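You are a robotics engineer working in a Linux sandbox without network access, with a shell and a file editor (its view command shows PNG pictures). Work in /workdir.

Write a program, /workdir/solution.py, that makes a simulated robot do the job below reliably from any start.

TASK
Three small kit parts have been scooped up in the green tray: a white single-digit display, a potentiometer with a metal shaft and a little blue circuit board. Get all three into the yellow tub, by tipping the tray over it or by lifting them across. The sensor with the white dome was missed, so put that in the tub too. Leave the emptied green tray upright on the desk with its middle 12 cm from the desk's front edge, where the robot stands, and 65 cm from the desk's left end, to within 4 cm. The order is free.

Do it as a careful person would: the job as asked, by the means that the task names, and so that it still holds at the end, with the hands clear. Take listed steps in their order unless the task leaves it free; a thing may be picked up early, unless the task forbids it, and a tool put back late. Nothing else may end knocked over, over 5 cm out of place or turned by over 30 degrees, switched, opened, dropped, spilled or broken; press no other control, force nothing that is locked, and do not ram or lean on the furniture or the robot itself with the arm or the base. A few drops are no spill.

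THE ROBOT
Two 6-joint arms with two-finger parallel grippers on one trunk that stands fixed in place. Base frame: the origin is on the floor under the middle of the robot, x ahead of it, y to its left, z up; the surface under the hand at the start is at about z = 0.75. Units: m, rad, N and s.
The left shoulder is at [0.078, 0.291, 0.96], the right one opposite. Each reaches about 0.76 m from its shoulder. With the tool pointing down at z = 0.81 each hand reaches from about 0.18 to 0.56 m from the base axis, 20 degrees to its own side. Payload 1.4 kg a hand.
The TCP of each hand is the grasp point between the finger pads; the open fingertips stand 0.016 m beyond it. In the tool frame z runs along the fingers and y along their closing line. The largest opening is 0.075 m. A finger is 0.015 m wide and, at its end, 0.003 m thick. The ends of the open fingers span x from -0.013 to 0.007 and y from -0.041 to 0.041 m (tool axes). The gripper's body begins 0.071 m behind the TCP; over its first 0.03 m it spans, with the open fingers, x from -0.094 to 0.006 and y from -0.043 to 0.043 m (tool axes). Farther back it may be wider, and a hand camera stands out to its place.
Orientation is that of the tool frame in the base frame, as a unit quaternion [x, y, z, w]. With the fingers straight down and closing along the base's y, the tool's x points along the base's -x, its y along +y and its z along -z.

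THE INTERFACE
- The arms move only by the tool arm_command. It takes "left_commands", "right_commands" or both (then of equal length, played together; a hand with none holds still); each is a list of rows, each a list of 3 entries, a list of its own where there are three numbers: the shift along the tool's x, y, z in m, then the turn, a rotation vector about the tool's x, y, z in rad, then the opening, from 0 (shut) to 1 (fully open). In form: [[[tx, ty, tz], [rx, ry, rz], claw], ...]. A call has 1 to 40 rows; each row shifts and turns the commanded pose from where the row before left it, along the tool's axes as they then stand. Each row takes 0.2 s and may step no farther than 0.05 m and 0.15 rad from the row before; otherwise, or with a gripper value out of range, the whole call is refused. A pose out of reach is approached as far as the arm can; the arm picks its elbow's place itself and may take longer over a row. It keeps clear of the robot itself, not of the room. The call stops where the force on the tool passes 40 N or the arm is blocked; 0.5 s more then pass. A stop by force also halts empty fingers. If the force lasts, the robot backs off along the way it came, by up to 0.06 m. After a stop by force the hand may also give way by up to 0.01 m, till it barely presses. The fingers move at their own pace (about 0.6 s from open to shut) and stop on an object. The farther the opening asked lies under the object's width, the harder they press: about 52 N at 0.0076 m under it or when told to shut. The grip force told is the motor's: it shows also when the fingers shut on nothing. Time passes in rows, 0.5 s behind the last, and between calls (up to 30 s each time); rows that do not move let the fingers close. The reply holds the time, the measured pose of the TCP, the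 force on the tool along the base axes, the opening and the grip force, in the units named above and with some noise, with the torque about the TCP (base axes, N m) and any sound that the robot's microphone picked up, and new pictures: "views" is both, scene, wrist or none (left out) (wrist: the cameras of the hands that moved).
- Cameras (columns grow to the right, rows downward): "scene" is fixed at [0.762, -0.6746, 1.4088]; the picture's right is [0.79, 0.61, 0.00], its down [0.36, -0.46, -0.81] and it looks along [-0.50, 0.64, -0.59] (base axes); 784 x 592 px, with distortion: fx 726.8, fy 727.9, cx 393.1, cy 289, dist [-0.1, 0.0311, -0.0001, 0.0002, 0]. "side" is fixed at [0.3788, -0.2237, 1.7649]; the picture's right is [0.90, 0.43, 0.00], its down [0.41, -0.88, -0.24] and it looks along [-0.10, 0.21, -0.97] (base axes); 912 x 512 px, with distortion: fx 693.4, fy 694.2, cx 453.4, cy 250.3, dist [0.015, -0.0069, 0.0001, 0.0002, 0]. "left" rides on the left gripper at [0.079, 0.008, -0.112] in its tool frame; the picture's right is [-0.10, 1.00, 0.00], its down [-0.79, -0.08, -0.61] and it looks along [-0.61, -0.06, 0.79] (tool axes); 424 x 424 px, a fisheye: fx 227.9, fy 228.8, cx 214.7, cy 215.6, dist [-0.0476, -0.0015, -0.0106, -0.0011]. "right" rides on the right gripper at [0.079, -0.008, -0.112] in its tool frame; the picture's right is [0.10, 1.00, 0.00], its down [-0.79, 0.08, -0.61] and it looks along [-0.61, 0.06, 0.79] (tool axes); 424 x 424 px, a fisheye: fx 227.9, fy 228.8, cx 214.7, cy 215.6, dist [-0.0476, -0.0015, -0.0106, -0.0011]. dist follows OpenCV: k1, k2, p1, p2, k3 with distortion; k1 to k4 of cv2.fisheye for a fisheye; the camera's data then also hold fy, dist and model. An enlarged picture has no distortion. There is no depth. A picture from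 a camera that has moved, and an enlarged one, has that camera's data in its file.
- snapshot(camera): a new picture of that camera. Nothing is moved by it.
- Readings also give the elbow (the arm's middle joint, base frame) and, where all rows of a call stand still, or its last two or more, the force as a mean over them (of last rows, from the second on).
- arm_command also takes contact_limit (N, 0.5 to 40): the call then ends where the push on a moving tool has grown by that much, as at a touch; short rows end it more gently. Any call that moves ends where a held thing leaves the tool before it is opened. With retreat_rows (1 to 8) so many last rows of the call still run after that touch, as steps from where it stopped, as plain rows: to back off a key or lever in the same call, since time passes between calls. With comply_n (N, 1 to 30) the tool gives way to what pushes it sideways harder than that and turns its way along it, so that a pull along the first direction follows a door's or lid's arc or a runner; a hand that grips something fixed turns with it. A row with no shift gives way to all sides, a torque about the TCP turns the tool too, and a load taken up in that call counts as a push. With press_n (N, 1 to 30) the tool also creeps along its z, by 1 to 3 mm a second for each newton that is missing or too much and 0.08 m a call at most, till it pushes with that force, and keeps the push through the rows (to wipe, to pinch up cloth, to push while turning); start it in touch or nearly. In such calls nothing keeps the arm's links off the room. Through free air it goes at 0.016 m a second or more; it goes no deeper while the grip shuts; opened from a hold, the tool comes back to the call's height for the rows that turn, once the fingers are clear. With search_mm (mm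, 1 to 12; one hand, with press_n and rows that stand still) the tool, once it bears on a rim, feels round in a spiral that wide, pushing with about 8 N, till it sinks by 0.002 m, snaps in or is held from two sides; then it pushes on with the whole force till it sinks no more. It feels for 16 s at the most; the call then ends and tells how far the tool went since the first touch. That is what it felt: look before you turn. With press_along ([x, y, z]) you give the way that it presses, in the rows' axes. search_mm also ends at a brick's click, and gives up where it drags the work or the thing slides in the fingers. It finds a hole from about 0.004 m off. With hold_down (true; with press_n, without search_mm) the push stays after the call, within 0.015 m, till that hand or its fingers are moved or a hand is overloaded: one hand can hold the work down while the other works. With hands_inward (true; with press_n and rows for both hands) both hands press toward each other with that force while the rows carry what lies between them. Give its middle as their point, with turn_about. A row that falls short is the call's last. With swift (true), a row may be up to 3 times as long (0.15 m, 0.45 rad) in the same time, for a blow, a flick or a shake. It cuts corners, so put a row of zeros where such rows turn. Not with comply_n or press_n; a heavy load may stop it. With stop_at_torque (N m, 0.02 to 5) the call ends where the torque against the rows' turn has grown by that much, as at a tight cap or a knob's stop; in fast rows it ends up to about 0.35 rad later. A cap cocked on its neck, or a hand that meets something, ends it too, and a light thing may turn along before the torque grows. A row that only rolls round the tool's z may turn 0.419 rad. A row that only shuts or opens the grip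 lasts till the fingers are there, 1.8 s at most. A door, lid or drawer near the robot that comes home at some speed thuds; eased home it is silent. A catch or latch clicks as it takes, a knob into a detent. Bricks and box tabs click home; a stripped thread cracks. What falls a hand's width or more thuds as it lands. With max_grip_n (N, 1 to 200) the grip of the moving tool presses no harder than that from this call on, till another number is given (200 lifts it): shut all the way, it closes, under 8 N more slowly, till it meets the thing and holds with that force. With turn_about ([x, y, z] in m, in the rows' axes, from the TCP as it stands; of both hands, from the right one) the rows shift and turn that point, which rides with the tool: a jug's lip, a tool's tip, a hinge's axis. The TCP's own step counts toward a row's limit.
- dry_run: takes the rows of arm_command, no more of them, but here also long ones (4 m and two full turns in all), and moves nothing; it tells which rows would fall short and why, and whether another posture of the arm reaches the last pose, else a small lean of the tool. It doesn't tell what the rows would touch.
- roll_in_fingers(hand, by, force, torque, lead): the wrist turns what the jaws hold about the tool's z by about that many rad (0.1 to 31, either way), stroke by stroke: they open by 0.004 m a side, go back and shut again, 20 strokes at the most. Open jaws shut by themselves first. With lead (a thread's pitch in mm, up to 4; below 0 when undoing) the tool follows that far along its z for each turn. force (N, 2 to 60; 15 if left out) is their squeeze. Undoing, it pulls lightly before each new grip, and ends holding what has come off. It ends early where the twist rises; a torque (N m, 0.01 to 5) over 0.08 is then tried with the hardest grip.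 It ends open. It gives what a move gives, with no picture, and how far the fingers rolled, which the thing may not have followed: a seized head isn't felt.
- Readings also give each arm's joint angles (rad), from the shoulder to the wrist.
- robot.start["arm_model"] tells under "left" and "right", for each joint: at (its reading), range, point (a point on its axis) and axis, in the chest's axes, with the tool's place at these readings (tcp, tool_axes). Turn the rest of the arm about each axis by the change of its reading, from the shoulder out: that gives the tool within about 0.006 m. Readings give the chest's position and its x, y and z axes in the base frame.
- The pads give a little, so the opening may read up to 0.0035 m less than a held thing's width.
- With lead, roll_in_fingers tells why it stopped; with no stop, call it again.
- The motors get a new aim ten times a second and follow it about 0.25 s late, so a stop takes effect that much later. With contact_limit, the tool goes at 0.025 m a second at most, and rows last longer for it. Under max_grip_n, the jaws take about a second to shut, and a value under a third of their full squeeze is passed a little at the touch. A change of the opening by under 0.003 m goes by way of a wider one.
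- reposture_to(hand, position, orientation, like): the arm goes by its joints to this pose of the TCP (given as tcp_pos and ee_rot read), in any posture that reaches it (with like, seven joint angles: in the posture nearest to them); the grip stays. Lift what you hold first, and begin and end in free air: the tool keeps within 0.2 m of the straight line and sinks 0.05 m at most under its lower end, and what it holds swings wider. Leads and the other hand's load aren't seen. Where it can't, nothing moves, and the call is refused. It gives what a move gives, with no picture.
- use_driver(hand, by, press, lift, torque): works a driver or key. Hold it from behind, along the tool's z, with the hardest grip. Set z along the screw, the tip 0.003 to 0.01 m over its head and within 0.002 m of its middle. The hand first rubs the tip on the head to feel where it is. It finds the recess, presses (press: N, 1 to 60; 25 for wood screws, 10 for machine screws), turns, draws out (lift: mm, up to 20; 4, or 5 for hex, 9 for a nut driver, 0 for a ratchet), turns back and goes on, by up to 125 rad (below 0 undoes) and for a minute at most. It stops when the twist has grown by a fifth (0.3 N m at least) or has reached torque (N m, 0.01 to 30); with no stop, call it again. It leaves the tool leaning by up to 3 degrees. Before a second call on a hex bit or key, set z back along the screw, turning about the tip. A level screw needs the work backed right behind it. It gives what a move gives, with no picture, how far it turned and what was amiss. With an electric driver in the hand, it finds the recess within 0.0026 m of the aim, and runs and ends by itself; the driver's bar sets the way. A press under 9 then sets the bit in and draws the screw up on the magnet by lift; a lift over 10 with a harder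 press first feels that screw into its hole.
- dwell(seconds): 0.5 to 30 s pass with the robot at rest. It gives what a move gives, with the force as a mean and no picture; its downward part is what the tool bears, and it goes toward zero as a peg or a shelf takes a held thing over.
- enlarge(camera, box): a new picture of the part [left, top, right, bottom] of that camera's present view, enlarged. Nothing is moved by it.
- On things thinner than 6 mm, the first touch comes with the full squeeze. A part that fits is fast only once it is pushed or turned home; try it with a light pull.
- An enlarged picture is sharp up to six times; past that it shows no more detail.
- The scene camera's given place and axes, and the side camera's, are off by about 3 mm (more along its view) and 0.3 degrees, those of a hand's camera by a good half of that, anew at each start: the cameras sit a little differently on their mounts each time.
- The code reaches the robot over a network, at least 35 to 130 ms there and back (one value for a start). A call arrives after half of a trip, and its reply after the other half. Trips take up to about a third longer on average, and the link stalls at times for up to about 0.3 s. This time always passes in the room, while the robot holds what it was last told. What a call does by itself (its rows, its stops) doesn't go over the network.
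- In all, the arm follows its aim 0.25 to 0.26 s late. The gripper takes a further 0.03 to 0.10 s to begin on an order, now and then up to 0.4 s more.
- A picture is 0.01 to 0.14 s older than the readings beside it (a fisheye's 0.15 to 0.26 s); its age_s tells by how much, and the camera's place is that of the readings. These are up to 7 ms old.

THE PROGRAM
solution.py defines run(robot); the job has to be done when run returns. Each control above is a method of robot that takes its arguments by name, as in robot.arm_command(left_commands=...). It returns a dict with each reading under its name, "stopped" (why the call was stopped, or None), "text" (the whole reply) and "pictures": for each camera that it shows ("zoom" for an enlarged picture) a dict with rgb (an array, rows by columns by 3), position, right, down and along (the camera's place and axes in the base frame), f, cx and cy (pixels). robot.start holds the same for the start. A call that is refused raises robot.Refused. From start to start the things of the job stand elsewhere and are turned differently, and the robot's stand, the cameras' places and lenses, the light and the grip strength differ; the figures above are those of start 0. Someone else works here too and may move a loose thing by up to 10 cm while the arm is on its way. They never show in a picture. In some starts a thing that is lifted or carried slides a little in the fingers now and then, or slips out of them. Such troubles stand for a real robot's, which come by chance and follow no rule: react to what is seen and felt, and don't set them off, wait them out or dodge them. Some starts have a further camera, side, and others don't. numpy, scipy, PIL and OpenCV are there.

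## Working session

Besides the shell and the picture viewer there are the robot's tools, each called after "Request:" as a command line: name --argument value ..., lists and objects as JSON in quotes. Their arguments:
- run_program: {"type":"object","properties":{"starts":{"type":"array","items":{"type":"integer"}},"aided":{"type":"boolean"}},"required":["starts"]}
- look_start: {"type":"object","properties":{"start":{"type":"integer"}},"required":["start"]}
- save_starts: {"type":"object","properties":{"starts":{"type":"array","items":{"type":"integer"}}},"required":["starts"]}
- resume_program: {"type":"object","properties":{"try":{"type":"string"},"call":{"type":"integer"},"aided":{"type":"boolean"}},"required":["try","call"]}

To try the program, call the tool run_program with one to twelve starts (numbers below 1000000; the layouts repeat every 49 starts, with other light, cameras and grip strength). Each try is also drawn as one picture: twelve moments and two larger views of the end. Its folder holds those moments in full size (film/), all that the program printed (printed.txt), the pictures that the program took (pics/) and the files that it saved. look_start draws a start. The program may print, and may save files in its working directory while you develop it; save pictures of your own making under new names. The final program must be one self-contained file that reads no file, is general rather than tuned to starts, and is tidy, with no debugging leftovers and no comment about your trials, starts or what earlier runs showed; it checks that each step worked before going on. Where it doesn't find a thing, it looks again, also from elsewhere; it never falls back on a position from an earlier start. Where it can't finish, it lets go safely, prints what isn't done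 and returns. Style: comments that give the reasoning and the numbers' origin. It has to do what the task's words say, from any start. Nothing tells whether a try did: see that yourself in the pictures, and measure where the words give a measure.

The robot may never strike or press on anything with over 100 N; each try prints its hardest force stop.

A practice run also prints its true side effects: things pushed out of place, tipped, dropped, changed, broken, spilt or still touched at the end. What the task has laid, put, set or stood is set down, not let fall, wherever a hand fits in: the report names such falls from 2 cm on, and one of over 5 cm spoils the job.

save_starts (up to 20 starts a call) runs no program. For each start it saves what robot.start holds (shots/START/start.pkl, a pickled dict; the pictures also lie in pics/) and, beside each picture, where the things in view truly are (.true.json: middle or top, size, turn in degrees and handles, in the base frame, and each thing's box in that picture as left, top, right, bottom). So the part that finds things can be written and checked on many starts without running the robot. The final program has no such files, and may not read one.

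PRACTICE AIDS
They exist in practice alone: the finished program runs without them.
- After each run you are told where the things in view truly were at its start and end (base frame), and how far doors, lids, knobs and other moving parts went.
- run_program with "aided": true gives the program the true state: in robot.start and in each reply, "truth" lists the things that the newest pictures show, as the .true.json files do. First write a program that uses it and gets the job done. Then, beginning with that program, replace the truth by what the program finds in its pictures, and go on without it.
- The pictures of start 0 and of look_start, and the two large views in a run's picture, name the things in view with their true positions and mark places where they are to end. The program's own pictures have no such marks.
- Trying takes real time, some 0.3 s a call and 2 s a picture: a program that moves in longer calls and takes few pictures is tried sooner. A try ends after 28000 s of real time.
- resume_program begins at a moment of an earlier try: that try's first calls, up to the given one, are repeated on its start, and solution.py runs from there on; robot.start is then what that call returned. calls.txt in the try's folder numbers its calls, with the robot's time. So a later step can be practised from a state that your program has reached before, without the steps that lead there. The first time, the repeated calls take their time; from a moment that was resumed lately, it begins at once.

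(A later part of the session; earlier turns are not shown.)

Request:
run_program --starts '[4065,4026,4044,4024,4030,4018,4020,4050,4059,4038,4031,4062]' --aided false

```text
start 4065: the program ran to its end; ended at 444 s after 262 calls; force stops 0; side effects: none; picture: runs/062_start4065/film.png
truly, at the start (base frame, m): motion sensor middle [0.719, -0.057, 0.764], turned -34.0 degrees; spent cell tub top [0.384, -0.038, 0.752], turned 51.0 degrees; motor driver board middle [0.537, 0.15, 0.76], turned -90.0 degrees; single-digit display middle [0.475, 0.147, 0.759], turned -90.0 degrees; potentiometer middle [0.506, 0.155, 0.762], turned -90.0 degrees; parts tray middle [0.492, 0.16, 0.763], turned 0.0 degrees; desk middle [0.75, -0.15, 0.375], turned -90.0 degrees; spent cell tub middle [0.384, -0.038, 0.775], turned 51.0 degrees; left kit box clip middle [0.657, 0.311, 0.766], turned to 80.0 degrees (shut 0.0, open 80.0); remote three key middle [0.611, -0.302, 0.759], slid to -0.0 (shut 0.0, open 0.0); remote six key middle [0.609, -0.292, 0.759], slid to -0.0 (shut 0.0, open 0.0); remote nine key middle [0.606, -0.282, 0.759], slid to -0.0 (shut 0.0, open 0.0); remote hash key middle [0.604, -0.272, 0.759], slid to -0.0 (shut 0.0, open 0.0); fan rig switch middle [0.599, -0.62, 0.779], slid to 0.0 (shut 0.0, open 0.008); remote five key middle [0.619, -0.29, 0.759], slid to -0.0 (shut 0.0, open 0.0); sleeved remote control middle [0.62, -0.294, 0.756], turned -168.0 degrees
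truly, at the end (base frame, m): motion sensor middle [0.38, -0.008, 0.763], turned 51.0 degrees; spent cell tub top [0.387, -0.036, 0.752], turned 51.0 degrees; motor driver board middle [0.396, -0.049, 0.758], turned -145.0 degrees; single-digit display middle [0.37, -0.026, 0.758], turned -138.0 degrees; potentiometer middle [0.416, -0.031, 0.762], turned -108.0 degrees; parts tray middle [0.388, 0.15, 0.762], turned -1.0 degrees; desk middle [0.75, -0.15, 0.375], turned -90.0 degrees; fan rig switch middle [0.599, -0.62, 0.779], slid to 0.0 (shut 0.0, open 0.008)
truly, parts that move: left kit box clip turns from 0 (shut) to 80 (open) degrees: 80 at the start, 80 to 80 on the way, 80 at the end; remote three key slides from 0 (shut) to 0 (open) mm: -0 at the start, -0 to -0 on the way, -0 at the end; remote six key slides from 0 (shut) to 0 (open) mm: -0 at the start, -0 to -0 on the way, -0 at the end; remote nine key slides from 0 (shut) to 0 (open) mm: -0 at the start, -0 to -0 on the way, -0 at the end; remote hash key slides from 0 (shut) to 0 (open) mm: -0 at the start, -0 to -0 on the way, -0 at the end; fan rig switch slides from 0 (shut) to 8 (open) mm: 0 at the start, 0 to 0 on the way, 0 at the end; remote five key slides from 0 (shut) to 0 (open) mm: -0 at the start, -0 to -0 on the way, -0 at the end; remote eight key slides from 0 (shut) to 0 (open) mm: -0 at the start, -0 to -0 on the way, -0 at the end
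Trouble in take_sensor: the sensor has been pushed
Done.

start 4026: the program ran to its end; ended at 398 s after 240 calls; force stops 0; side effects: none; picture: runs/062_start4026/film.png
truly, at the start (base frame, m): motion sensor middle [0.719, -0.007, 0.764], turned -34.0 degrees; spent cell tub top [0.374, 0.068, 0.752], turned 136.0 degrees; motor driver board middle [0.537, 0.2, 0.76], turned -90.0 degrees; single-digit display middle [0.475, 0.197, 0.759], turned -90.0 degrees; potentiometer middle [0.506, 0.205, 0.762], turned -90.0 degrees; parts tray middle [0.492, 0.21, 0.763], turned 0.0 degrees; desk middle [0.75, -0.1, 0.375], turned -90.0 degrees; spent cell tub middle [0.374, 0.068, 0.775], turned 136.0 degrees; fan rig switch middle [0.599, -0.57, 0.779], slid to 0.0 (shut 0.0, open 0.008); remote right key middle [0.615, -0.27, 0.759], slid to -0.0 (shut 0.0, open 0.0); remote three key middle [0.611, -0.252, 0.759], slid to -0.0 (shut 0.0, open 0.0); remote six key middle [0.609, -0.242, 0.759], slid to -0.0 (shut 0.0, open 0.0); remote nine key middle [0.606, -0.232, 0.759], slid to -0.0 (shut 0.0, open 0.0); remote up key middle [0.629, -0.278, 0.759], slid to -0.0 (shut 0.0, open 0.0); remote ok key middle [0.626, -0.268, 0.759], slid to -0.0 (shut 0.0, open 0.0); remote hash key middle [0.604, -0.222, 0.759], slid to -0.0 (shut 0.0, open 0.0)
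truly, at the end (base frame, m): motion sensor middle [0.364, 0.06, 0.765], turned -38.0 degrees; spent cell tub top [0.375, 0.068, 0.752], turned 137.0 degrees; motor driver board middle [0.389, 0.079, 0.758], turned 142.0 degrees; single-digit display middle [0.361, 0.086, 0.758], turned -132.0 degrees; potentiometer middle [0.392, 0.055, 0.76], turned -150.0 degrees; parts tray middle [0.379, 0.189, 0.762], turned -1.0 degrees; desk middle [0.75, -0.1, 0.375], turned -90.0 degrees; fan rig switch middle [0.599, -0.57, 0.779], slid to 0.0 (shut 0.0, open 0.008)
truly, parts that move: fan rig switch slides from 0 (shut) to 8 (open) mm: 0 at the start, 0 to 0 on the way, 0 at the end; remote right key slides from 0 (shut) to 0 (open) mm: -0 at the start, -0 to -0 on the way, -0 at the end; remote three key slides from 0 (shut) to 0 (open) mm: -0 at the start, -0 to -0 on the way, -0 at the end; remote six key slides from 0 (shut) to 0 (open) mm: -0 at the start, -0 to -0 on the way, -0 at the end; remote nine key slides from 0 (shut) to 0 (open) mm: -0 at the start, -0 to -0 on the way, -0 at the end; remote up key slides from 0 (shut) to 0 (open) mm: -0 at the start, -0 to -0 on the way, -0 at the end; remote ok key slides from 0 (shut) to 0 (open) mm: -0 at the start, -0 to -0 on the way, -0 at the end; remote hash key slides from 0 (shut) to 0 (open) mm: -0 at the start, -0 to -0 on the way, -0 at the end
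Done.

start 4044: the program ran to its end; ended at 409 s after 240 calls; force stops 0; side effects: none; picture: runs/062_start4044/film.png
truly, at the start (base frame, m): motion sensor middle [0.719, -0.057, 0.764], turned -34.0 degrees; spent cell tub top [0.468, -0.116, 0.752], turned 48.0 degrees; motor driver board middle [0.537, 0.15, 0.76], turned -90.0 degrees; single-digit display middle [0.475, 0.147, 0.759], turned -90.0 degrees; potentiometer middle [0.506, 0.155, 0.762], turned -90.0 degrees; parts tray middle [0.492, 0.16, 0.763], turned 0.0 degrees; desk middle [0.75, -0.15, 0.375], turned -90.0 degrees; left kit box clip middle [0.657, 0.311, 0.766], turned to 80.0 degrees (shut 0.0, open 80.0); remote right key middle [0.615, -0.32, 0.759], slid to -0.0 (shut 0.0, open 0.0); remote three key middle [0.611, -0.302, 0.759], slid to -0.0 (shut 0.0, open 0.0); remote six key middle [0.609, -0.292, 0.759], slid to -0.0 (shut 0.0, open 0.0); remote nine key middle [0.606, -0.282, 0.759], slid to -0.0 (shut 0.0, open 0.0); spent cell tub middle [0.468, -0.116, 0.775], turned 48.0 degrees; remote hash key middle [0.604, -0.273, 0.759], slid to -0.0 (shut 0.0, open 0.0); fan rig switch middle [0.599, -0.62, 0.779], slid to 0.0 (shut 0.0, open 0.008); remote up key middle [0.628, -0.328, 0.759], slid to -0.0 (shut 0.0, open 0.0)
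truly, at the end (base frame, m): motion sensor middle [0.449, -0.125, 0.771], turned -84.0 degrees; spent cell tub top [0.469, -0.117, 0.752], turned 48.0 degrees; motor driver board middle [0.47, -0.145, 0.758], turned -128.0 degrees; single-digit display middle [0.486, -0.126, 0.758], turned -135.0 degrees; potentiometer middle [0.466, -0.104, 0.76], turned -141.0 degrees; parts tray middle [0.4, 0.142, 0.762], turned 0.0 degrees; desk middle [0.75, -0.15, 0.375], turned -90.0 degrees; fan rig switch middle [0.599, -0.62, 0.779], slid to 0.0 (shut 0.0, open 0.008)
truly, parts that move: left kit box clip turns from 0 (shut) to 80 (open) degrees: 80 at the start, 80 to 80 on the way, 80 at the end; remote right key slides from 0 (shut) to 0 (open) mm: -0 at the start, -0 to -0 on the way, -0 at the end; remote three key slides from 0 (shut) to 0 (open) mm: -0 at the start, -0 to -0 on the way, -0 at the end; remote six key slides from 0 (shut) to 0 (open) mm: -0 at the start, -0 to -0 on the way, -0 at the end; remote nine key slides from 0 (shut) to 0 (open) mm: -0 at the start, -0 to -0 on the way, -0 at the end; remote hash key slides from 0 (shut) to 0 (open) mm: -0 at the start, -0 to -0 on the way, -0 at the end; fan rig switch slides from 0 (shut) to 8 (open) mm: 0 at the start, 0 to 0 on the way, 0 at the end; remote up key slides from 0 (shut) to 0 (open) mm: -0 at the start, -0 to -0 on the way, -0 at the end
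Done.

start 4024: the program ran to its end; ended at 375 s after 209 calls; force stops 0; side effects: none; picture: runs/062_start4024/film.png
truly, at the start (base frame, m): motion sensor middle [0.433, -0.514, 0.764], turned -79.0 degrees; spent cell tub top [0.207, -0.235, 0.752], turned -18.0 degrees; motor driver board middle [0.45, -0.238, 0.76], turned -135.0 degrees; single-digit display middle [0.404, -0.197, 0.759], turned -135.0 degrees; potentiometer middle [0.432, -0.213, 0.762], turned -135.0 degrees; parts tray middle [0.426, -0.2, 0.763], turned -45.0 degrees; desk middle [0.389, -0.601, 0.375], turned -135.0 degrees; spent cell tub middle [0.207, -0.235, 0.775], turned -18.0 degrees; sealed character display pack middle [0.258, -0.49, 0.761], turned -45.0 degrees; sealed controller board pack middle [0.372, -0.456, 0.76], turned -45.0 degrees; jumper wire middle [0.427, -0.398, 0.755], turned -45.0 degrees; jumper wire middle [0.433, -0.399, 0.755], turned -45.0 degrees; potentiometer shaft middle [0.437, -0.225, 0.762], turned to 0.0 degrees (shut 0.0, open 300.0); ultrasonic sensor middle [0.345, -0.498, 0.759], turned -150.0 degrees; sealed diode pack middle [0.321, -0.532, 0.758], turned -45.0 degrees; rainbow ribbon cable middle [0.459, -0.413, 0.766], turned -45.0 degrees
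truly, at the end (base frame, m): motion sensor middle [0.228, -0.246, 0.77], turned -109.0 degrees; spent cell tub top [0.207, -0.235, 0.752], turned -18.0 degrees; motor driver board middle [0.208, -0.238, 0.758], turned 83.0 degrees; single-digit display middle [0.214, -0.264, 0.758], turned -147.0 degrees; potentiometer middle [0.209, -0.242, 0.767], turned 151.0 degrees; parts tray middle [0.336, -0.135, 0.762], turned -44.0 degrees; desk middle [0.389, -0.601, 0.375], turned -135.0 degrees; sealed character display pack middle [0.258, -0.49, 0.761], turned -45.0 degrees; sealed diode pack middle [0.321, -0.532, 0.758], turned -45.0 degrees; zip bag with a servo middle [0.286, -0.595, 0.76], turned -45.0 degrees; ultrasonic sensor middle [0.345, -0.498, 0.759], turned -150.0 degrees; sleeved remote control middle [0.195, -0.611, 0.756], turned 147.0 degrees; propeller middle [0.34, -0.563, 0.757], turned -45.0 degrees; sealed controller board pack middle [0.372, -0.456, 0.76], turned -45.0 degrees; zip bag with a motor middle [0.245, -0.651, 0.76], turned -45.0 degrees; black battery lead middle [0.396, -0.578, 0.755]
truly, parts that move: potentiometer shaft turns from 0 (shut) to 300 (open) degrees: 0 at the start, 0 to 0 on the way, 0 at the end; remote star key slides from 0 (shut) to 0 (open) mm: -0 at the start, -0 to -0 on the way, -0 at the end; remote eight key slides from 0 (shut) to 0 (open) mm: -0 at the start, -0 to -0 on the way, -0 at the end; remote seven key slides from 0 (shut) to 0 (open) mm: -0 at the start, -0 to -0 on the way, -0 at the end; remote five key slides from 0 (shut) to 0 (open) mm: -0 at the start, -0 to -0 on the way, -0 at the end; remote four key slides from 0 (shut) to 0 (open) mm: -0 at the start, -0 to -0 on the way, -0 at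 the end; kit box lid turns from 0 (shut) to 186 (open) degrees: 186 at the start, 186 to 186 on the way, 186 at the end; contact spring slides from 0 (shut) to 8 (open) mm: -0 at the start, -0 to -0 on the way, -0 at the end
Done.

start 4030: the program ran to its end; ended at 352 s after 216 calls; force stops 0; side effects: none; picture: runs/062_start4030/film.png
truly, at the start (base frame, m): motion sensor middle [0.645, -0.302, 0.764], turned -79.0 degrees; spent cell tub top [0.366, -0.014, 0.752], turned 170.0 degrees; motor driver board middle [0.662, -0.026, 0.76], turned -135.0 degrees; single-digit display middle [0.617, 0.016, 0.759], turned -135.0 degrees; potentiometer middle [0.644, -0.001, 0.762], turned -135.0 degrees; parts tray middle [0.638, 0.012, 0.763], turned -45.0 degrees; desk middle [0.601, -0.389, 0.375], turned -135.0 degrees; fresh alkaline cell middle [0.331, -0.529, 0.761], turned -135.0 degrees; fresh alkaline cell middle [0.343, -0.541, 0.761], turned -135.0 degrees; fresh alkaline cell middle [0.355, -0.553, 0.761], turned -135.0 degrees; remote right key middle [0.386, -0.414, 0.759], slid to -0.0 (shut 0.0, open 0.0); fresh alkaline cell middle [0.367, -0.565, 0.761], turned -135.0 degrees; tray of fresh cells middle [0.361, -0.559, 0.76], turned -135.0 degrees; fan rig switch middle [0.162, -0.614, 0.779], slid to 0.0 (shut 0.0, open 0.008); spent cell tub middle [0.366, -0.014, 0.775], turned 170.0 degrees; remote down key middle [0.399, -0.412, 0.759], slid to -0.0 (shut 0.0, open 0.0)
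truly, at the end (base frame, m): motion sensor middle [0.365, -0.03, 0.766], turned -7.0 degrees; spent cell tub top [0.366, -0.014, 0.752], turned 170.0 degrees; motor driver board middle [0.35, -0.017, 0.758], turned -101.0 degrees; single-digit display middle [0.362, 0.013, 0.761], turned -97.0 degrees; potentiometer middle [0.37, 0.002, 0.76], turned -122.0 degrees; parts tray middle [0.549, 0.082, 0.762], turned -45.0 degrees; desk middle [0.601, -0.389, 0.375], turned -135.0 degrees; fan rig switch middle [0.162, -0.614, 0.779], slid to 0.0 (shut 0.0, open 0.008); fresh alkaline cell middle [0.331, -0.529, 0.761], turned -135.0 degrees; fresh alkaline cell middle [0.343, -0.541, 0.761], turned -135.0 degrees; fan rig shaft middle [0.151, -0.68, 0.821], turned to 0.0 degrees (shut 0.0, open 360.0); fresh alkaline cell middle [0.355, -0.553, 0.761], turned -135.0 degrees; tray of fresh cells middle [0.361, -0.559, 0.76], turned -135.0 degrees; fresh alkaline cell middle [0.367, -0.565, 0.761], turned -135.0 degrees; fan rig middle [0.148, -0.658, 0.783], turned -135.0 degrees; fresh alkaline cell middle [0.379, -0.577, 0.761], turned -135.0 degrees
truly, parts that move: remote right key slides from 0 (shut) to 0 (open) mm: -0 at the start, -0 to -0 on the way, -0 at the end; fan rig switch slides from 0 (shut) to 8 (open) mm: 0 at the start, 0 to 0 on the way, 0 at the end; remote down key slides from 0 (shut) to 0 (open) mm: -0 at the start, -0 to -0 on the way, -0 at the end; remote three key slides from 0 (shut) to 0 (open) mm: -0 at the start, -0 to -0 on the way, -0 at the end; fan rig shaft turns from 0 (shut) to 360 (open) degrees: 0 at the start, 0 to 0 on the way, 0 at the end; potentiometer shaft turns from 0 (shut) to 300 (open) degrees: 0 at the start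, 0 to 0 on the way, 0 at the end; kit box lid turns from 0 (shut) to 186 (open) degrees: 186 at the start, 186 to 186 on the way, 186 at the end; contact spring slides from 0 (shut) to 8 (open) mm: -0 at the start, -0 to -0 on the way, -0 at the end
Done.

start 4018: the program ran to its end; ended at 367 s after 214 calls; force stops 0; side effects: none; picture: runs/062_start4018/film.png
truly, at the start (base frame, m): motion sensor middle [0.619, -0.107, 0.764], turned -34.0 degrees; spent cell tub top [0.281, -0.13, 0.752], turned 21.0 degrees; motor driver board middle [0.437, 0.1, 0.76], turned -90.0 degrees; single-digit display middle [0.375, 0.097, 0.759], turned -90.0 degrees; potentiometer middle [0.406, 0.105, 0.762], turned -90.0 degrees; parts tray middle [0.392, 0.11, 0.763], turned 0.0 degrees; desk middle [0.65, -0.2, 0.375], turned -90.0 degrees; spent cell tub middle [0.281, -0.13, 0.775], turned 21.0 degrees; potentiometer shaft middle [0.418, 0.1, 0.762], turned to 0.0 degrees (shut 0.0, open 300.0); sealed character display pack middle [0.479, -0.215, 0.761], turned 0.0 degrees; sealed controller board pack middle [0.536, -0.11, 0.76], turned 0.0 degrees; ultrasonic sensor middle [0.546, -0.159, 0.759], turned -105.0 degrees; sealed diode pack middle [0.553, -0.199, 0.758], turned 0.0 degrees; jumper wire middle [0.534, -0.029, 0.755], turned 0.0 degrees; jumper wire middle [0.538, -0.026, 0.755], turned 0.0 degrees; rainbow ribbon cable middle [0.567, -0.017, 0.766], turned 0.0 degrees
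truly, at the end (base frame, m): motion sensor middle [0.307, -0.133, 0.763], turned -69.0 degrees; spent cell tub top [0.281, -0.128, 0.752], turned 21.0 degrees; motor driver board middle [0.276, -0.109, 0.758], turned -150.0 degrees; single-digit display middle [0.286, -0.152, 0.758], turned -137.0 degrees; potentiometer middle [0.261, -0.135, 0.762], turned -26.0 degrees; parts tray middle [0.295, 0.1, 0.762], turned -2.0 degrees; desk middle [0.65, -0.2, 0.375], turned -90.0 degrees; remote right key middle [0.515, -0.37, 0.759], slid to -0.0 (shut 0.0, open 0.0); fan rig switch middle [0.499, -0.67, 0.779], slid to 0.0 (shut 0.0, open 0.008); remote up key middle [0.528, -0.378, 0.759], slid to -0.0 (shut 0.0, open 0.0); remote hash key middle [0.504, -0.323, 0.759], slid to -0.0 (shut 0.0, open 0.0); remote down key middle [0.523, -0.359, 0.759], slid to -0.0 (shut 0.0, open 0.0); pliers middle [0.492, 0.66, 0.758], turned -98.0 degrees; sleeved remote control middle [0.519, -0.344, 0.756], turned -168.0 degrees; fresh alkaline cell middle [0.557, -0.49, 0.761], turned -90.0 degrees; remote left key middle [0.537, -0.367, 0.759], slid to -0.0 (shut 0.0, open 0.0)
truly, parts that move: potentiometer shaft turns from 0 (shut) to 300 (open) degrees: 0 at the start, 0 to 0.3 on the way, 0.3 at the end; remote right key slides from 0 (shut) to 0 (open) mm: -0 at the start, -0 to -0 on the way, -0 at the end; fan rig switch slides from 0 (shut) to 8 (open) mm: 0 at the start, 0 to 0 on the way, 0 at the end; remote up key slides from 0 (shut) to 0 (open) mm: -0 at the start, -0 to -0 on the way, -0 at the end; remote hash key slides from 0 (shut) to 0 (open) mm: -0 at the start, -0 to -0 on the way, -0 at the end; remote down key slides from 0 (shut) to 0 (open) mm: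 -0 at the start, -0 to -0 on the way, -0 at the end; remote left key slides from 0 (shut) to 0 (open) mm: -0 at the start, -0 to -0 on the way, -0 at the end; kit box lid turns from 0 (shut) to 186 (open) degrees: 186 at the start, 186 to 186 on the way, 186 at the end
Done.

start 4020: the program ran to its end; ended at 752 s after 396 calls; force stops 0; side effects: none; picture: runs/062_start4020/film.png
truly, at the start (base frame, m): motion sensor middle [0.619, -0.107, 0.764], turned -34.0 degrees; spent cell tub top [0.349, -0.062, 0.752], turned -136.0 degrees; motor driver board middle [0.437, 0.1, 0.76], turned -90.0 degrees; single-digit display middle [0.375, 0.097, 0.759], turned -90.0 degrees; potentiometer middle [0.406, 0.105, 0.762], turned -90.0 degrees; parts tray middle [0.392, 0.11, 0.763], turned 0.0 degrees; desk middle [0.65, -0.2, 0.375], turned -90.0 degrees; potentiometer shaft middle [0.418, 0.1, 0.762], turned to 0.0 degrees (shut 0.0, open 300.0); spent cell tub middle [0.349, -0.062, 0.775], turned -136.0 degrees; remote right key middle [0.515, -0.37, 0.759], slid to -0.0 (shut 0.0, open 0.0); remote three key middle [0.511, -0.352, 0.759], slid to -0.0 (shut 0.0, open 0.0); remote six key middle [0.509, -0.342, 0.759], slid to -0.0 (shut 0.0, open 0.0); remote nine key middle [0.506, -0.332, 0.759], slid to -0.0 (shut 0.0, open 0.0); remote hash key middle [0.504, -0.323, 0.759], slid to -0.0 (shut 0.0, open 0.0); remote ok key middle [0.526, -0.368, 0.759], slid to -0.0 (shut 0.0, open 0.0); remote up key middle [0.528, -0.378, 0.759], slid to -0.0 (shut 0.0, open 0.0)
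truly, at the end (base frame, m): motion sensor middle [0.352, -0.061, 0.768], turned -50.0 degrees; spent cell tub top [0.349, -0.062, 0.752], turned -136.0 degrees; motor driver board middle [0.355, -0.069, 0.758], turned -138.0 degrees; single-digit display middle [0.336, -0.041, 0.758], turned -141.0 degrees; potentiometer middle [0.321, -0.068, 0.76], turned -21.0 degrees; parts tray middle [0.392, 0.11, 0.763], turned 0.0 degrees; desk middle [0.65, -0.2, 0.375], turned -90.0 degrees; remote right key middle [0.515, -0.37, 0.759], slid to -0.0 (shut 0.0, open 0.0); remote three key middle [0.511, -0.352, 0.759], slid to -0.0 (shut 0.0, open 0.0); remote six key middle [0.509, -0.342, 0.759], slid to -0.0 (shut 0.0, open 0.0); fan rig switch middle [0.499, -0.67, 0.779], slid to 0.0 (shut 0.0, open 0.008); remote nine key middle [0.506, -0.332, 0.759], slid to -0.0 (shut 0.0, open 0.0); remote up key middle [0.528, -0.378, 0.759], slid to -0.0 (shut 0.0, open 0.0); remote ok key middle [0.526, -0.368, 0.759], slid to -0.0 (shut 0.0, open 0.0); remote hash key middle [0.504, -0.323, 0.759], slid to -0.0 (shut 0.0, open 0.0); remote down key middle [0.523, -0.359, 0.759], slid to -0.0 (shut 0.0, open 0.0)
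truly, parts that move: potentiometer shaft turns from 0 (shut) to 300 (open) degrees: 0 at the start, 0 to 0 on the way, 0 at the end; remote right key slides from 0 (shut) to 0 (open) mm: -0 at the start, -0 to -0 on the way, -0 at the end; remote three key slides from 0 (shut) to 0 (open) mm: -0 at the start, -0 to -0 on the way, -0 at the end; remote six key slides from 0 (shut) to 0 (open) mm: -0 at the start, -0 to -0 on the way, -0 at the end; remote nine key slides from 0 (shut) to 0 (open) mm: -0 at the start, -0 to -0 on the way, -0 at the end; remote hash key slides from 0 (shut) to 0 (open) mm: -0 at the start, -0 to -0 on the way, -0 at the end; remote ok key slides from 0 (shut) to 0 (open) mm: -0 at the start, -0 to -0 on the way, -0 at the end; remote up key slides from 0 (shut) to 0 (open) mm: -0 at the start, -0 to -0 on the way, -0 at the end
Trouble in find_goal: the desk's edges were not seen
Trouble in find_goal: the desk's edges were not seen
Trouble in find_goal: the desk's edges were not seen
Trouble in find_goal: the desk's edges were not seen
Trouble in find_goal: the desk's edges were not seen
Not done: the tray is not at its place

start 4050: the program ran to its end; ended at 415 s after 233 calls; force stops 0; side effects: none; picture: runs/062_start4050/film.png
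truly, at the start (base frame, m): motion sensor middle [0.719, -0.107, 0.764], turned -34.0 degrees; spent cell tub top [0.459, -0.117, 0.752], turned 34.0 degrees; motor driver board middle [0.537, 0.1, 0.76], turned -90.0 degrees; single-digit display middle [0.475, 0.097, 0.759], turned -90.0 degrees; potentiometer middle [0.506, 0.105, 0.762], turned -90.0 degrees; parts tray middle [0.492, 0.11, 0.763], turned 0.0 degrees; desk middle [0.75, -0.2, 0.375], turned -90.0 degrees; potentiometer shaft middle [0.518, 0.1, 0.762], turned to 0.0 degrees (shut 0.0, open 300.0); spent cell tub middle [0.459, -0.117, 0.775], turned 34.0 degrees; remote three key middle [0.611, -0.352, 0.759], slid to -0.0 (shut 0.0, open 0.0); remote right key middle [0.615, -0.37, 0.759], slid to -0.0 (shut 0.0, open 0.0); remote six key middle [0.609, -0.342, 0.759], slid to -0.0 (shut 0.0, open 0.0); remote nine key middle [0.606, -0.332, 0.759], slid to -0.0 (shut 0.0, open 0.0); remote hash key middle [0.604, -0.323, 0.759], slid to -0.0 (shut 0.0, open 0.0); remote down key middle [0.623, -0.359, 0.759], slid to -0.0 (shut 0.0, open 0.0); remote two key middle [0.621, -0.35, 0.759], slid to -0.0 (shut 0.0, open 0.0)
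truly, at the end (base frame, m): motion sensor middle [0.467, -0.106, 0.772], turned -59.0 degrees; spent cell tub top [0.459, -0.117, 0.752], turned 34.0 degrees; motor driver board middle [0.473, -0.116, 0.758], turned -37.0 degrees; single-digit display middle [0.444, -0.128, 0.758], turned -52.0 degrees; potentiometer middle [0.451, -0.096, 0.76], turned -154.0 degrees; parts tray middle [0.389, 0.113, 0.762], turned -1.0 degrees; desk middle [0.75, -0.2, 0.375], turned -90.0 degrees
truly, parts that move: potentiometer shaft turns from 0 (shut) to 300 (open) degrees: 0 at the start, 0 to 0 on the way, 0 at the end; remote three key slides from 0 (shut) to 0 (open) mm: -0 at the start, -0 to -0 on the way, -0 at the end; remote right key slides from 0 (shut) to 0 (open) mm: -0 at the start, -0 to -0 on the way, -0 at the end; remote six key slides from 0 (shut) to 0 (open) mm: -0 at the start, -0 to -0 on the way, -0 at the end; remote nine key slides from 0 (shut) to 0 (open) mm: -0 at the start, -0 to -0 on the way, -0 at the end; remote hash key slides from 0 (shut) to 0 (open) mm: -0 at the start, -0 to -0 on the way, -0 at the end; remote down key slides from 0 (shut) to 0 (open) mm: -0 at the start, -0 to -0 on the way, -0 at the end; remote two key slides from 0 (shut) to 0 (open) mm: -0 at the start, -0 to -0 on the way, -0 at the end
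Done.

start 4059: the program ran to its end; ended at 395 s after 214 calls; force stops 0; side effects: none; picture: runs/062_start4059/film.png
truly, at the start (base frame, m): motion sensor middle [0.468, -0.478, 0.764], turned -79.0 degrees; spent cell tub top [0.202, -0.214, 0.752], turned -116.0 degrees; motor driver board middle [0.485, -0.203, 0.76], turned -135.0 degrees; single-digit display middle [0.44, -0.161, 0.759], turned -135.0 degrees; potentiometer middle [0.467, -0.178, 0.762], turned -135.0 degrees; parts tray middle [0.461, -0.164, 0.763], turned -45.0 degrees; desk middle [0.424, -0.566, 0.375], turned -135.0 degrees; spent cell tub middle [0.202, -0.214, 0.775], turned -116.0 degrees; sealed character display pack middle [0.293, -0.455, 0.761], turned -45.0 degrees; sealed controller board pack middle [0.407, -0.421, 0.76], turned -45.0 degrees; sealed diode pack middle [0.356, -0.496, 0.758], turned -45.0 degrees; ultrasonic sensor middle [0.38, -0.463, 0.759], turned -150.0 degrees; jumper wire middle [0.463, -0.363, 0.755], turned -45.0 degrees; jumper wire middle [0.468, -0.364, 0.755], turned -45.0 degrees; rainbow ribbon cable middle [0.495, -0.378, 0.766], turned -45.0 degrees; remote star key middle [0.253, -0.562, 0.759], slid to -0.0 (shut 0.0, open 0.0)
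truly, at the end (base frame, m): motion sensor middle [0.18, -0.22, 0.769], turned -72.0 degrees; spent cell tub top [0.202, -0.214, 0.752], turned -116.0 degrees; motor driver board middle [0.202, -0.194, 0.758], turned -85.0 degrees; single-digit display middle [0.193, -0.233, 0.758], turned -92.0 degrees; potentiometer middle [0.217, -0.229, 0.76], turned 175.0 degrees; parts tray middle [0.378, -0.09, 0.762], turned -45.0 degrees; desk middle [0.424, -0.566, 0.375], turned -135.0 degrees; sealed character display pack middle [0.293, -0.455, 0.761], turned -45.0 degrees; sleeved remote control middle [0.23, -0.575, 0.756], turned 147.0 degrees; zip bag with a servo middle [0.322, -0.559, 0.76], turned -45.0 degrees; sealed diode pack middle [0.356, -0.496, 0.758], turned -45.0 degrees; zip bag with a motor middle [0.281, -0.616, 0.76], turned -45.0 degrees; propeller middle [0.375, -0.527, 0.757], turned -45.0 degrees; ultrasonic sensor middle [0.38, -0.463, 0.759], turned -150.0 degrees; sealed controller board pack middle [0.407, -0.421, 0.76], turned -45.0 degrees; breadboard middle [0.353, -0.645, 0.766], turned -52.0 degrees
truly, parts that move: remote star key slides from 0 (shut) to 0 (open) mm: -0 at the start, -0 to -0 on the way, -0 at the end; remote seven key slides from 0 (shut) to 0 (open) mm: -0 at the start, -0 to -0 on the way, -0 at the end; kit box lid turns from 0 (shut) to 186 (open) degrees: 186 at the start, 186 to 186 on the way, 186 at the end; potentiometer shaft turns from 0 (shut) to 300 (open) degrees: 0 at the start, 0 to 0 on the way, 0 at the end; remote two key slides from 0 (shut) to 0 (open) mm: -0 at the start, -0 to -0 on the way, -0 at the end; remote four key slides from 0 (shut) to 0 (open) mm: -0 at the start, -0 to -0 on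 the way, -0 at the end; remote one key slides from 0 (shut) to 0 (open) mm: -0 at the start, -0 to -0 on the way, -0 at the end; remote down key slides from 0 (shut) to 0 (open) mm: -0 at the start, -0 to -0 on the way, -0 at the end
Trouble in begin: the left hand did not get where it was sent
Done.

start 4038: the program ran to its end; ended at 350 s after 219 calls; force stops 0; side effects: none; picture: runs/062_start4038/film.png
truly, at the start (base frame, m): motion sensor middle [0.645, -0.301, 0.764], turned -79.0 degrees; spent cell tub top [0.381, 0.019, 0.752], turned 53.0 degrees; motor driver board middle [0.662, -0.026, 0.76], turned -135.0 degrees; single-digit display middle [0.617, 0.016, 0.759], turned -135.0 degrees; potentiometer middle [0.644, -0.001, 0.762], turned -135.0 degrees; parts tray middle [0.638, 0.013, 0.763], turned -45.0 degrees; desk middle [0.601, -0.389, 0.375], turned -135.0 degrees; fresh alkaline cell middle [0.331, -0.528, 0.761], turned -135.0 degrees; spent cell tub middle [0.381, 0.019, 0.775], turned 53.0 degrees; fresh alkaline cell middle [0.343, -0.54, 0.761], turned -135.0 degrees; fresh alkaline cell middle [0.355, -0.552, 0.761], turned -135.0 degrees; fan rig switch middle [0.162, -0.614, 0.779], slid to 0.0 (shut 0.0, open 0.008); tray of fresh cells middle [0.361, -0.559, 0.76], turned -135.0 degrees; fresh alkaline cell middle [0.367, -0.565, 0.761], turned -135.0 degrees; remote up key middle [0.39, -0.429, 0.759], slid to -0.0 (shut 0.0, open 0.0); remote right key middle [0.386, -0.414, 0.759], slid to -0.0 (shut 0.0, open 0.0)
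truly, at the end (base frame, m): motion sensor middle [0.368, 0.005, 0.766], turned -39.0 degrees; spent cell tub top [0.381, 0.019, 0.752], turned 52.0 degrees; motor driver board middle [0.389, 0.017, 0.758], turned -122.0 degrees; single-digit display middle [0.366, 0.037, 0.759], turned 89.0 degrees; potentiometer middle [0.395, 0.034, 0.76], turned 127.0 degrees; parts tray middle [0.553, 0.082, 0.762], turned -45.0 degrees; desk middle [0.601, -0.389, 0.375], turned -135.0 degrees; fan rig switch middle [0.162, -0.614, 0.779], slid to 0.0 (shut 0.0, open 0.008); fresh alkaline cell middle [0.331, -0.528, 0.761], turned -135.0 degrees; fresh alkaline cell middle [0.343, -0.54, 0.761], turned -135.0 degrees; fresh alkaline cell middle [0.355, -0.552, 0.761], turned -135.0 degrees; fan rig shaft middle [0.151, -0.68, 0.821], turned to 0.0 degrees (shut 0.0, open 360.0); tray of fresh cells middle [0.361, -0.559, 0.76], turned -135.0 degrees; fresh alkaline cell middle [0.367, -0.565, 0.761], turned -135.0 degrees; fresh alkaline cell middle [0.379, -0.577, 0.761], turned -135.0 degrees; remote up key middle [0.39, -0.429, 0.759], slid to -0.0 (shut 0.0, open 0.0)
truly, parts that move: fan rig switch slides from 0 (shut) to 8 (open) mm: 0 at the start, 0 to 0 on the way, 0 at the end; remote up key slides from 0 (shut) to 0 (open) mm: -0 at the start, -0 to -0 on the way, -0 at the end; remote right key slides from 0 (shut) to 0 (open) mm: -0 at the start, -0 to -0 on the way, -0 at the end; remote ok key slides from 0 (shut) to 0 (open) mm: -0 at the start, -0 to -0 on the way, -0 at the end; fan rig shaft turns from 0 (shut) to 360 (open) degrees: 0 at the start, 0 to 0 on the way, 0 at the end; potentiometer shaft turns from 0 (shut) to 300 (open) degrees: 0 at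 the start, 0 to 0 on the way, 0 at the end; kit box lid turns from 0 (shut) to 186 (open) degrees: 186 at the start, 186 to 186 on the way, 186 at the end; left kit box clip turns from 0 (shut) to 80 (open) degrees: 80 at the start, 80 to 80 on the way, 80 at the end
Done.

start 4031: the program ran to its end; ended at 350 s after 210 calls; force stops 0; side effects: none; picture: runs/062_start4031/film.png
truly, at the start (base frame, m): motion sensor middle [0.669, -0.057, 0.764], turned -34.0 degrees; spent cell tub top [0.349, -0.055, 0.752], turned -28.0 degrees; motor driver board middle [0.487, 0.15, 0.76], turned -90.0 degrees; single-digit display middle [0.425, 0.147, 0.759], turned -90.0 degrees; potentiometer middle [0.456, 0.155, 0.762], turned -90.0 degrees; parts tray middle [0.442, 0.16, 0.763], turned 0.0 degrees; desk middle [0.7, -0.15, 0.375], turned -90.0 degrees; potentiometer shaft middle [0.468, 0.15, 0.762], turned to 0.0 degrees (shut 0.0, open 300.0); spent cell tub middle [0.349, -0.055, 0.775], turned -28.0 degrees; left kit box clip middle [0.607, 0.311, 0.766], turned to 80.0 degrees (shut 0.0, open 80.0); remote three key middle [0.561, -0.302, 0.759], slid to -0.0 (shut 0.0, open 0.0); remote six key middle [0.559, -0.292, 0.759], slid to -0.0 (shut 0.0, open 0.0); remote nine key middle [0.556, -0.282, 0.759], slid to -0.0 (shut 0.0, open 0.0); remote hash key middle [0.554, -0.273, 0.759], slid to -0.0 (shut 0.0, open 0.0); remote down key middle [0.574, -0.309, 0.759], slid to -0.0 (shut 0.0, open 0.0); remote two key middle [0.571, -0.3, 0.759], slid to -0.0 (shut 0.0, open 0.0)
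truly, at the end (base frame, m): motion sensor middle [0.351, -0.04, 0.775], turned -21.0 degrees; spent cell tub top [0.348, -0.054, 0.752], turned -27.0 degrees; motor driver board middle [0.359, -0.043, 0.765], turned -140.0 degrees; single-digit display middle [0.331, -0.048, 0.758], turned -120.0 degrees; potentiometer middle [0.362, -0.068, 0.76], turned -117.0 degrees; parts tray middle [0.323, 0.162, 0.762], turned -1.0 degrees; desk middle [0.7, -0.15, 0.375], turned -90.0 degrees; fan rig switch middle [0.549, -0.62, 0.779], slid to 0.0 (shut 0.0, open 0.008); speed knob middle [0.545, -0.706, 0.782], turned to 0.0 degrees (shut 0.0, open 270.0); remote three key middle [0.561, -0.302, 0.759], slid to -0.0 (shut 0.0, open 0.0); fan rig shaft middle [0.588, -0.674, 0.821], turned to 0.0 degrees (shut 0.0, open 360.0); fresh alkaline cell middle [0.607, -0.44, 0.761], turned -90.0 degrees; remote six key middle [0.559, -0.292, 0.759], slid to -0.0 (shut 0.0, open 0.0); fan rig middle [0.57, -0.66, 0.783], turned -90.0 degrees; remote nine key middle [0.556, -0.282, 0.759], slid to -0.0 (shut 0.0, open 0.0); remote down key middle [0.574, -0.309, 0.759], slid to -0.0 (shut 0.0, open 0.0)
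truly, parts that move: potentiometer shaft turns from 0 (shut) to 300 (open) degrees: 0 at the start, 0 to 0 on the way, 0 at the end; left kit box clip turns from 0 (shut) to 80 (open) degrees: 80 at the start, 80 to 80 on the way, 80 at the end; remote three key slides from 0 (shut) to 0 (open) mm: -0 at the start, -0 to -0 on the way, -0 at the end; remote six key slides from 0 (shut) to 0 (open) mm: -0 at the start, -0 to -0 on the way, -0 at the end; remote nine key slides from 0 (shut) to 0 (open) mm: -0 at the start, -0 to -0 on the way, -0 at the end; remote hash key slides from 0 (shut) to 0 (open) mm: -0 at the start, -0 to -0 on the way, -0 at the end; remote down key slides from 0 (shut) to 0 (open) mm: -0 at the start, -0 to -0 on the way, -0 at the end; remote two key slides from 0 (shut) to 0 (open) mm: -0 at the start, -0 to -0 on the way, -0 at the end
Done.

start 4062: the program ran to its end; ended at 379 s after 211 calls; force stops 0; side effects: none; picture: runs/062_start4062/film.png
truly, at the start (base frame, m): motion sensor middle [0.669, -0.107, 0.764], turned -34.0 degrees; spent cell tub top [0.418, -0.09, 0.752], turned 177.0 degrees; motor driver board middle [0.487, 0.1, 0.76], turned -90.0 degrees; single-digit display middle [0.425, 0.097, 0.759], turned -90.0 degrees; potentiometer middle [0.456, 0.105, 0.762], turned -90.0 degrees; parts tray middle [0.442, 0.11, 0.763], turned 0.0 degrees; desk middle [0.7, -0.2, 0.375], turned -90.0 degrees; spent cell tub middle [0.418, -0.09, 0.775], turned 177.0 degrees; potentiometer shaft middle [0.468, 0.1, 0.762], turned to 0.0 degrees (shut 0.0, open 300.0); sealed character display pack middle [0.529, -0.215, 0.761], turned 0.0 degrees; sealed controller board pack middle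 [0.586, -0.11, 0.76], turned 0.0 degrees; sealed diode pack middle [0.603, -0.199, 0.758], turned 0.0 degrees; ultrasonic sensor middle [0.596, -0.159, 0.759], turned -105.0 degrees; jumper wire middle [0.584, -0.029, 0.755], turned 0.0 degrees; jumper wire middle [0.588, -0.026, 0.755], turned 0.0 degrees; rainbow ribbon cable middle [0.617, -0.017, 0.766], turned 0.0 degrees
truly, at the end (base frame, m): motion sensor middle [0.416, -0.071, 0.772], turned 1.0 degrees; spent cell tub top [0.418, -0.09, 0.752], turned 177.0 degrees; motor driver board middle [0.421, -0.11, 0.758], turned -179.0 degrees; single-digit display middle [0.443, -0.091, 0.758], turned -97.0 degrees; potentiometer middle [0.42, -0.078, 0.762], turned -67.0 degrees; parts tray middle [0.335, 0.113, 0.762], turned 1.0 degrees; desk middle [0.7, -0.2, 0.375], turned -90.0 degrees; fan rig switch middle [0.549, -0.67, 0.779], slid to 0.0 (shut 0.0, open 0.008); pliers middle [0.542, 0.66, 0.758], turned -98.0 degrees; sleeved remote control middle [0.569, -0.344, 0.756], turned -168.0 degrees; fresh alkaline cell middle [0.607, -0.49, 0.761], turned -90.0 degrees; fresh alkaline cell middle [0.624, -0.49, 0.761], turned -90.0 degrees
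truly, parts that move: potentiometer shaft turns from 0 (shut) to 300 (open) degrees: 0 at the start, 0 to 0 on the way, 0 at the end; fan rig switch slides from 0 (shut) to 8 (open) mm: 0 at the start, 0 to 0 on the way, 0 at the end; kit box lid turns from 0 (shut) to 186 (open) degrees: 186 at the start, 186 to 186 on the way, 186 at the end; left kit box clip turns from 0 (shut) to 80 (open) degrees: 80 at the start, 80 to 80 on the way, 80 at the end; remote right key slides from 0 (shut) to 0 (open) mm: -0 at the start, -0 to -0 on the way, -0 at the end; remote three key slides from 0 (shut) to 0 (open) mm: -0 at the start, -0 to -0 on the way, -0 at the end; remote six key slides from 0 (shut) to 0 (open) mm: -0 at the start, -0 to -0 on the way, -0 at the end; remote nine key slides from 0 (shut) to 0 (open) mm: -0 at the start, -0 to -0 on the way, -0 at the end
Done.
```

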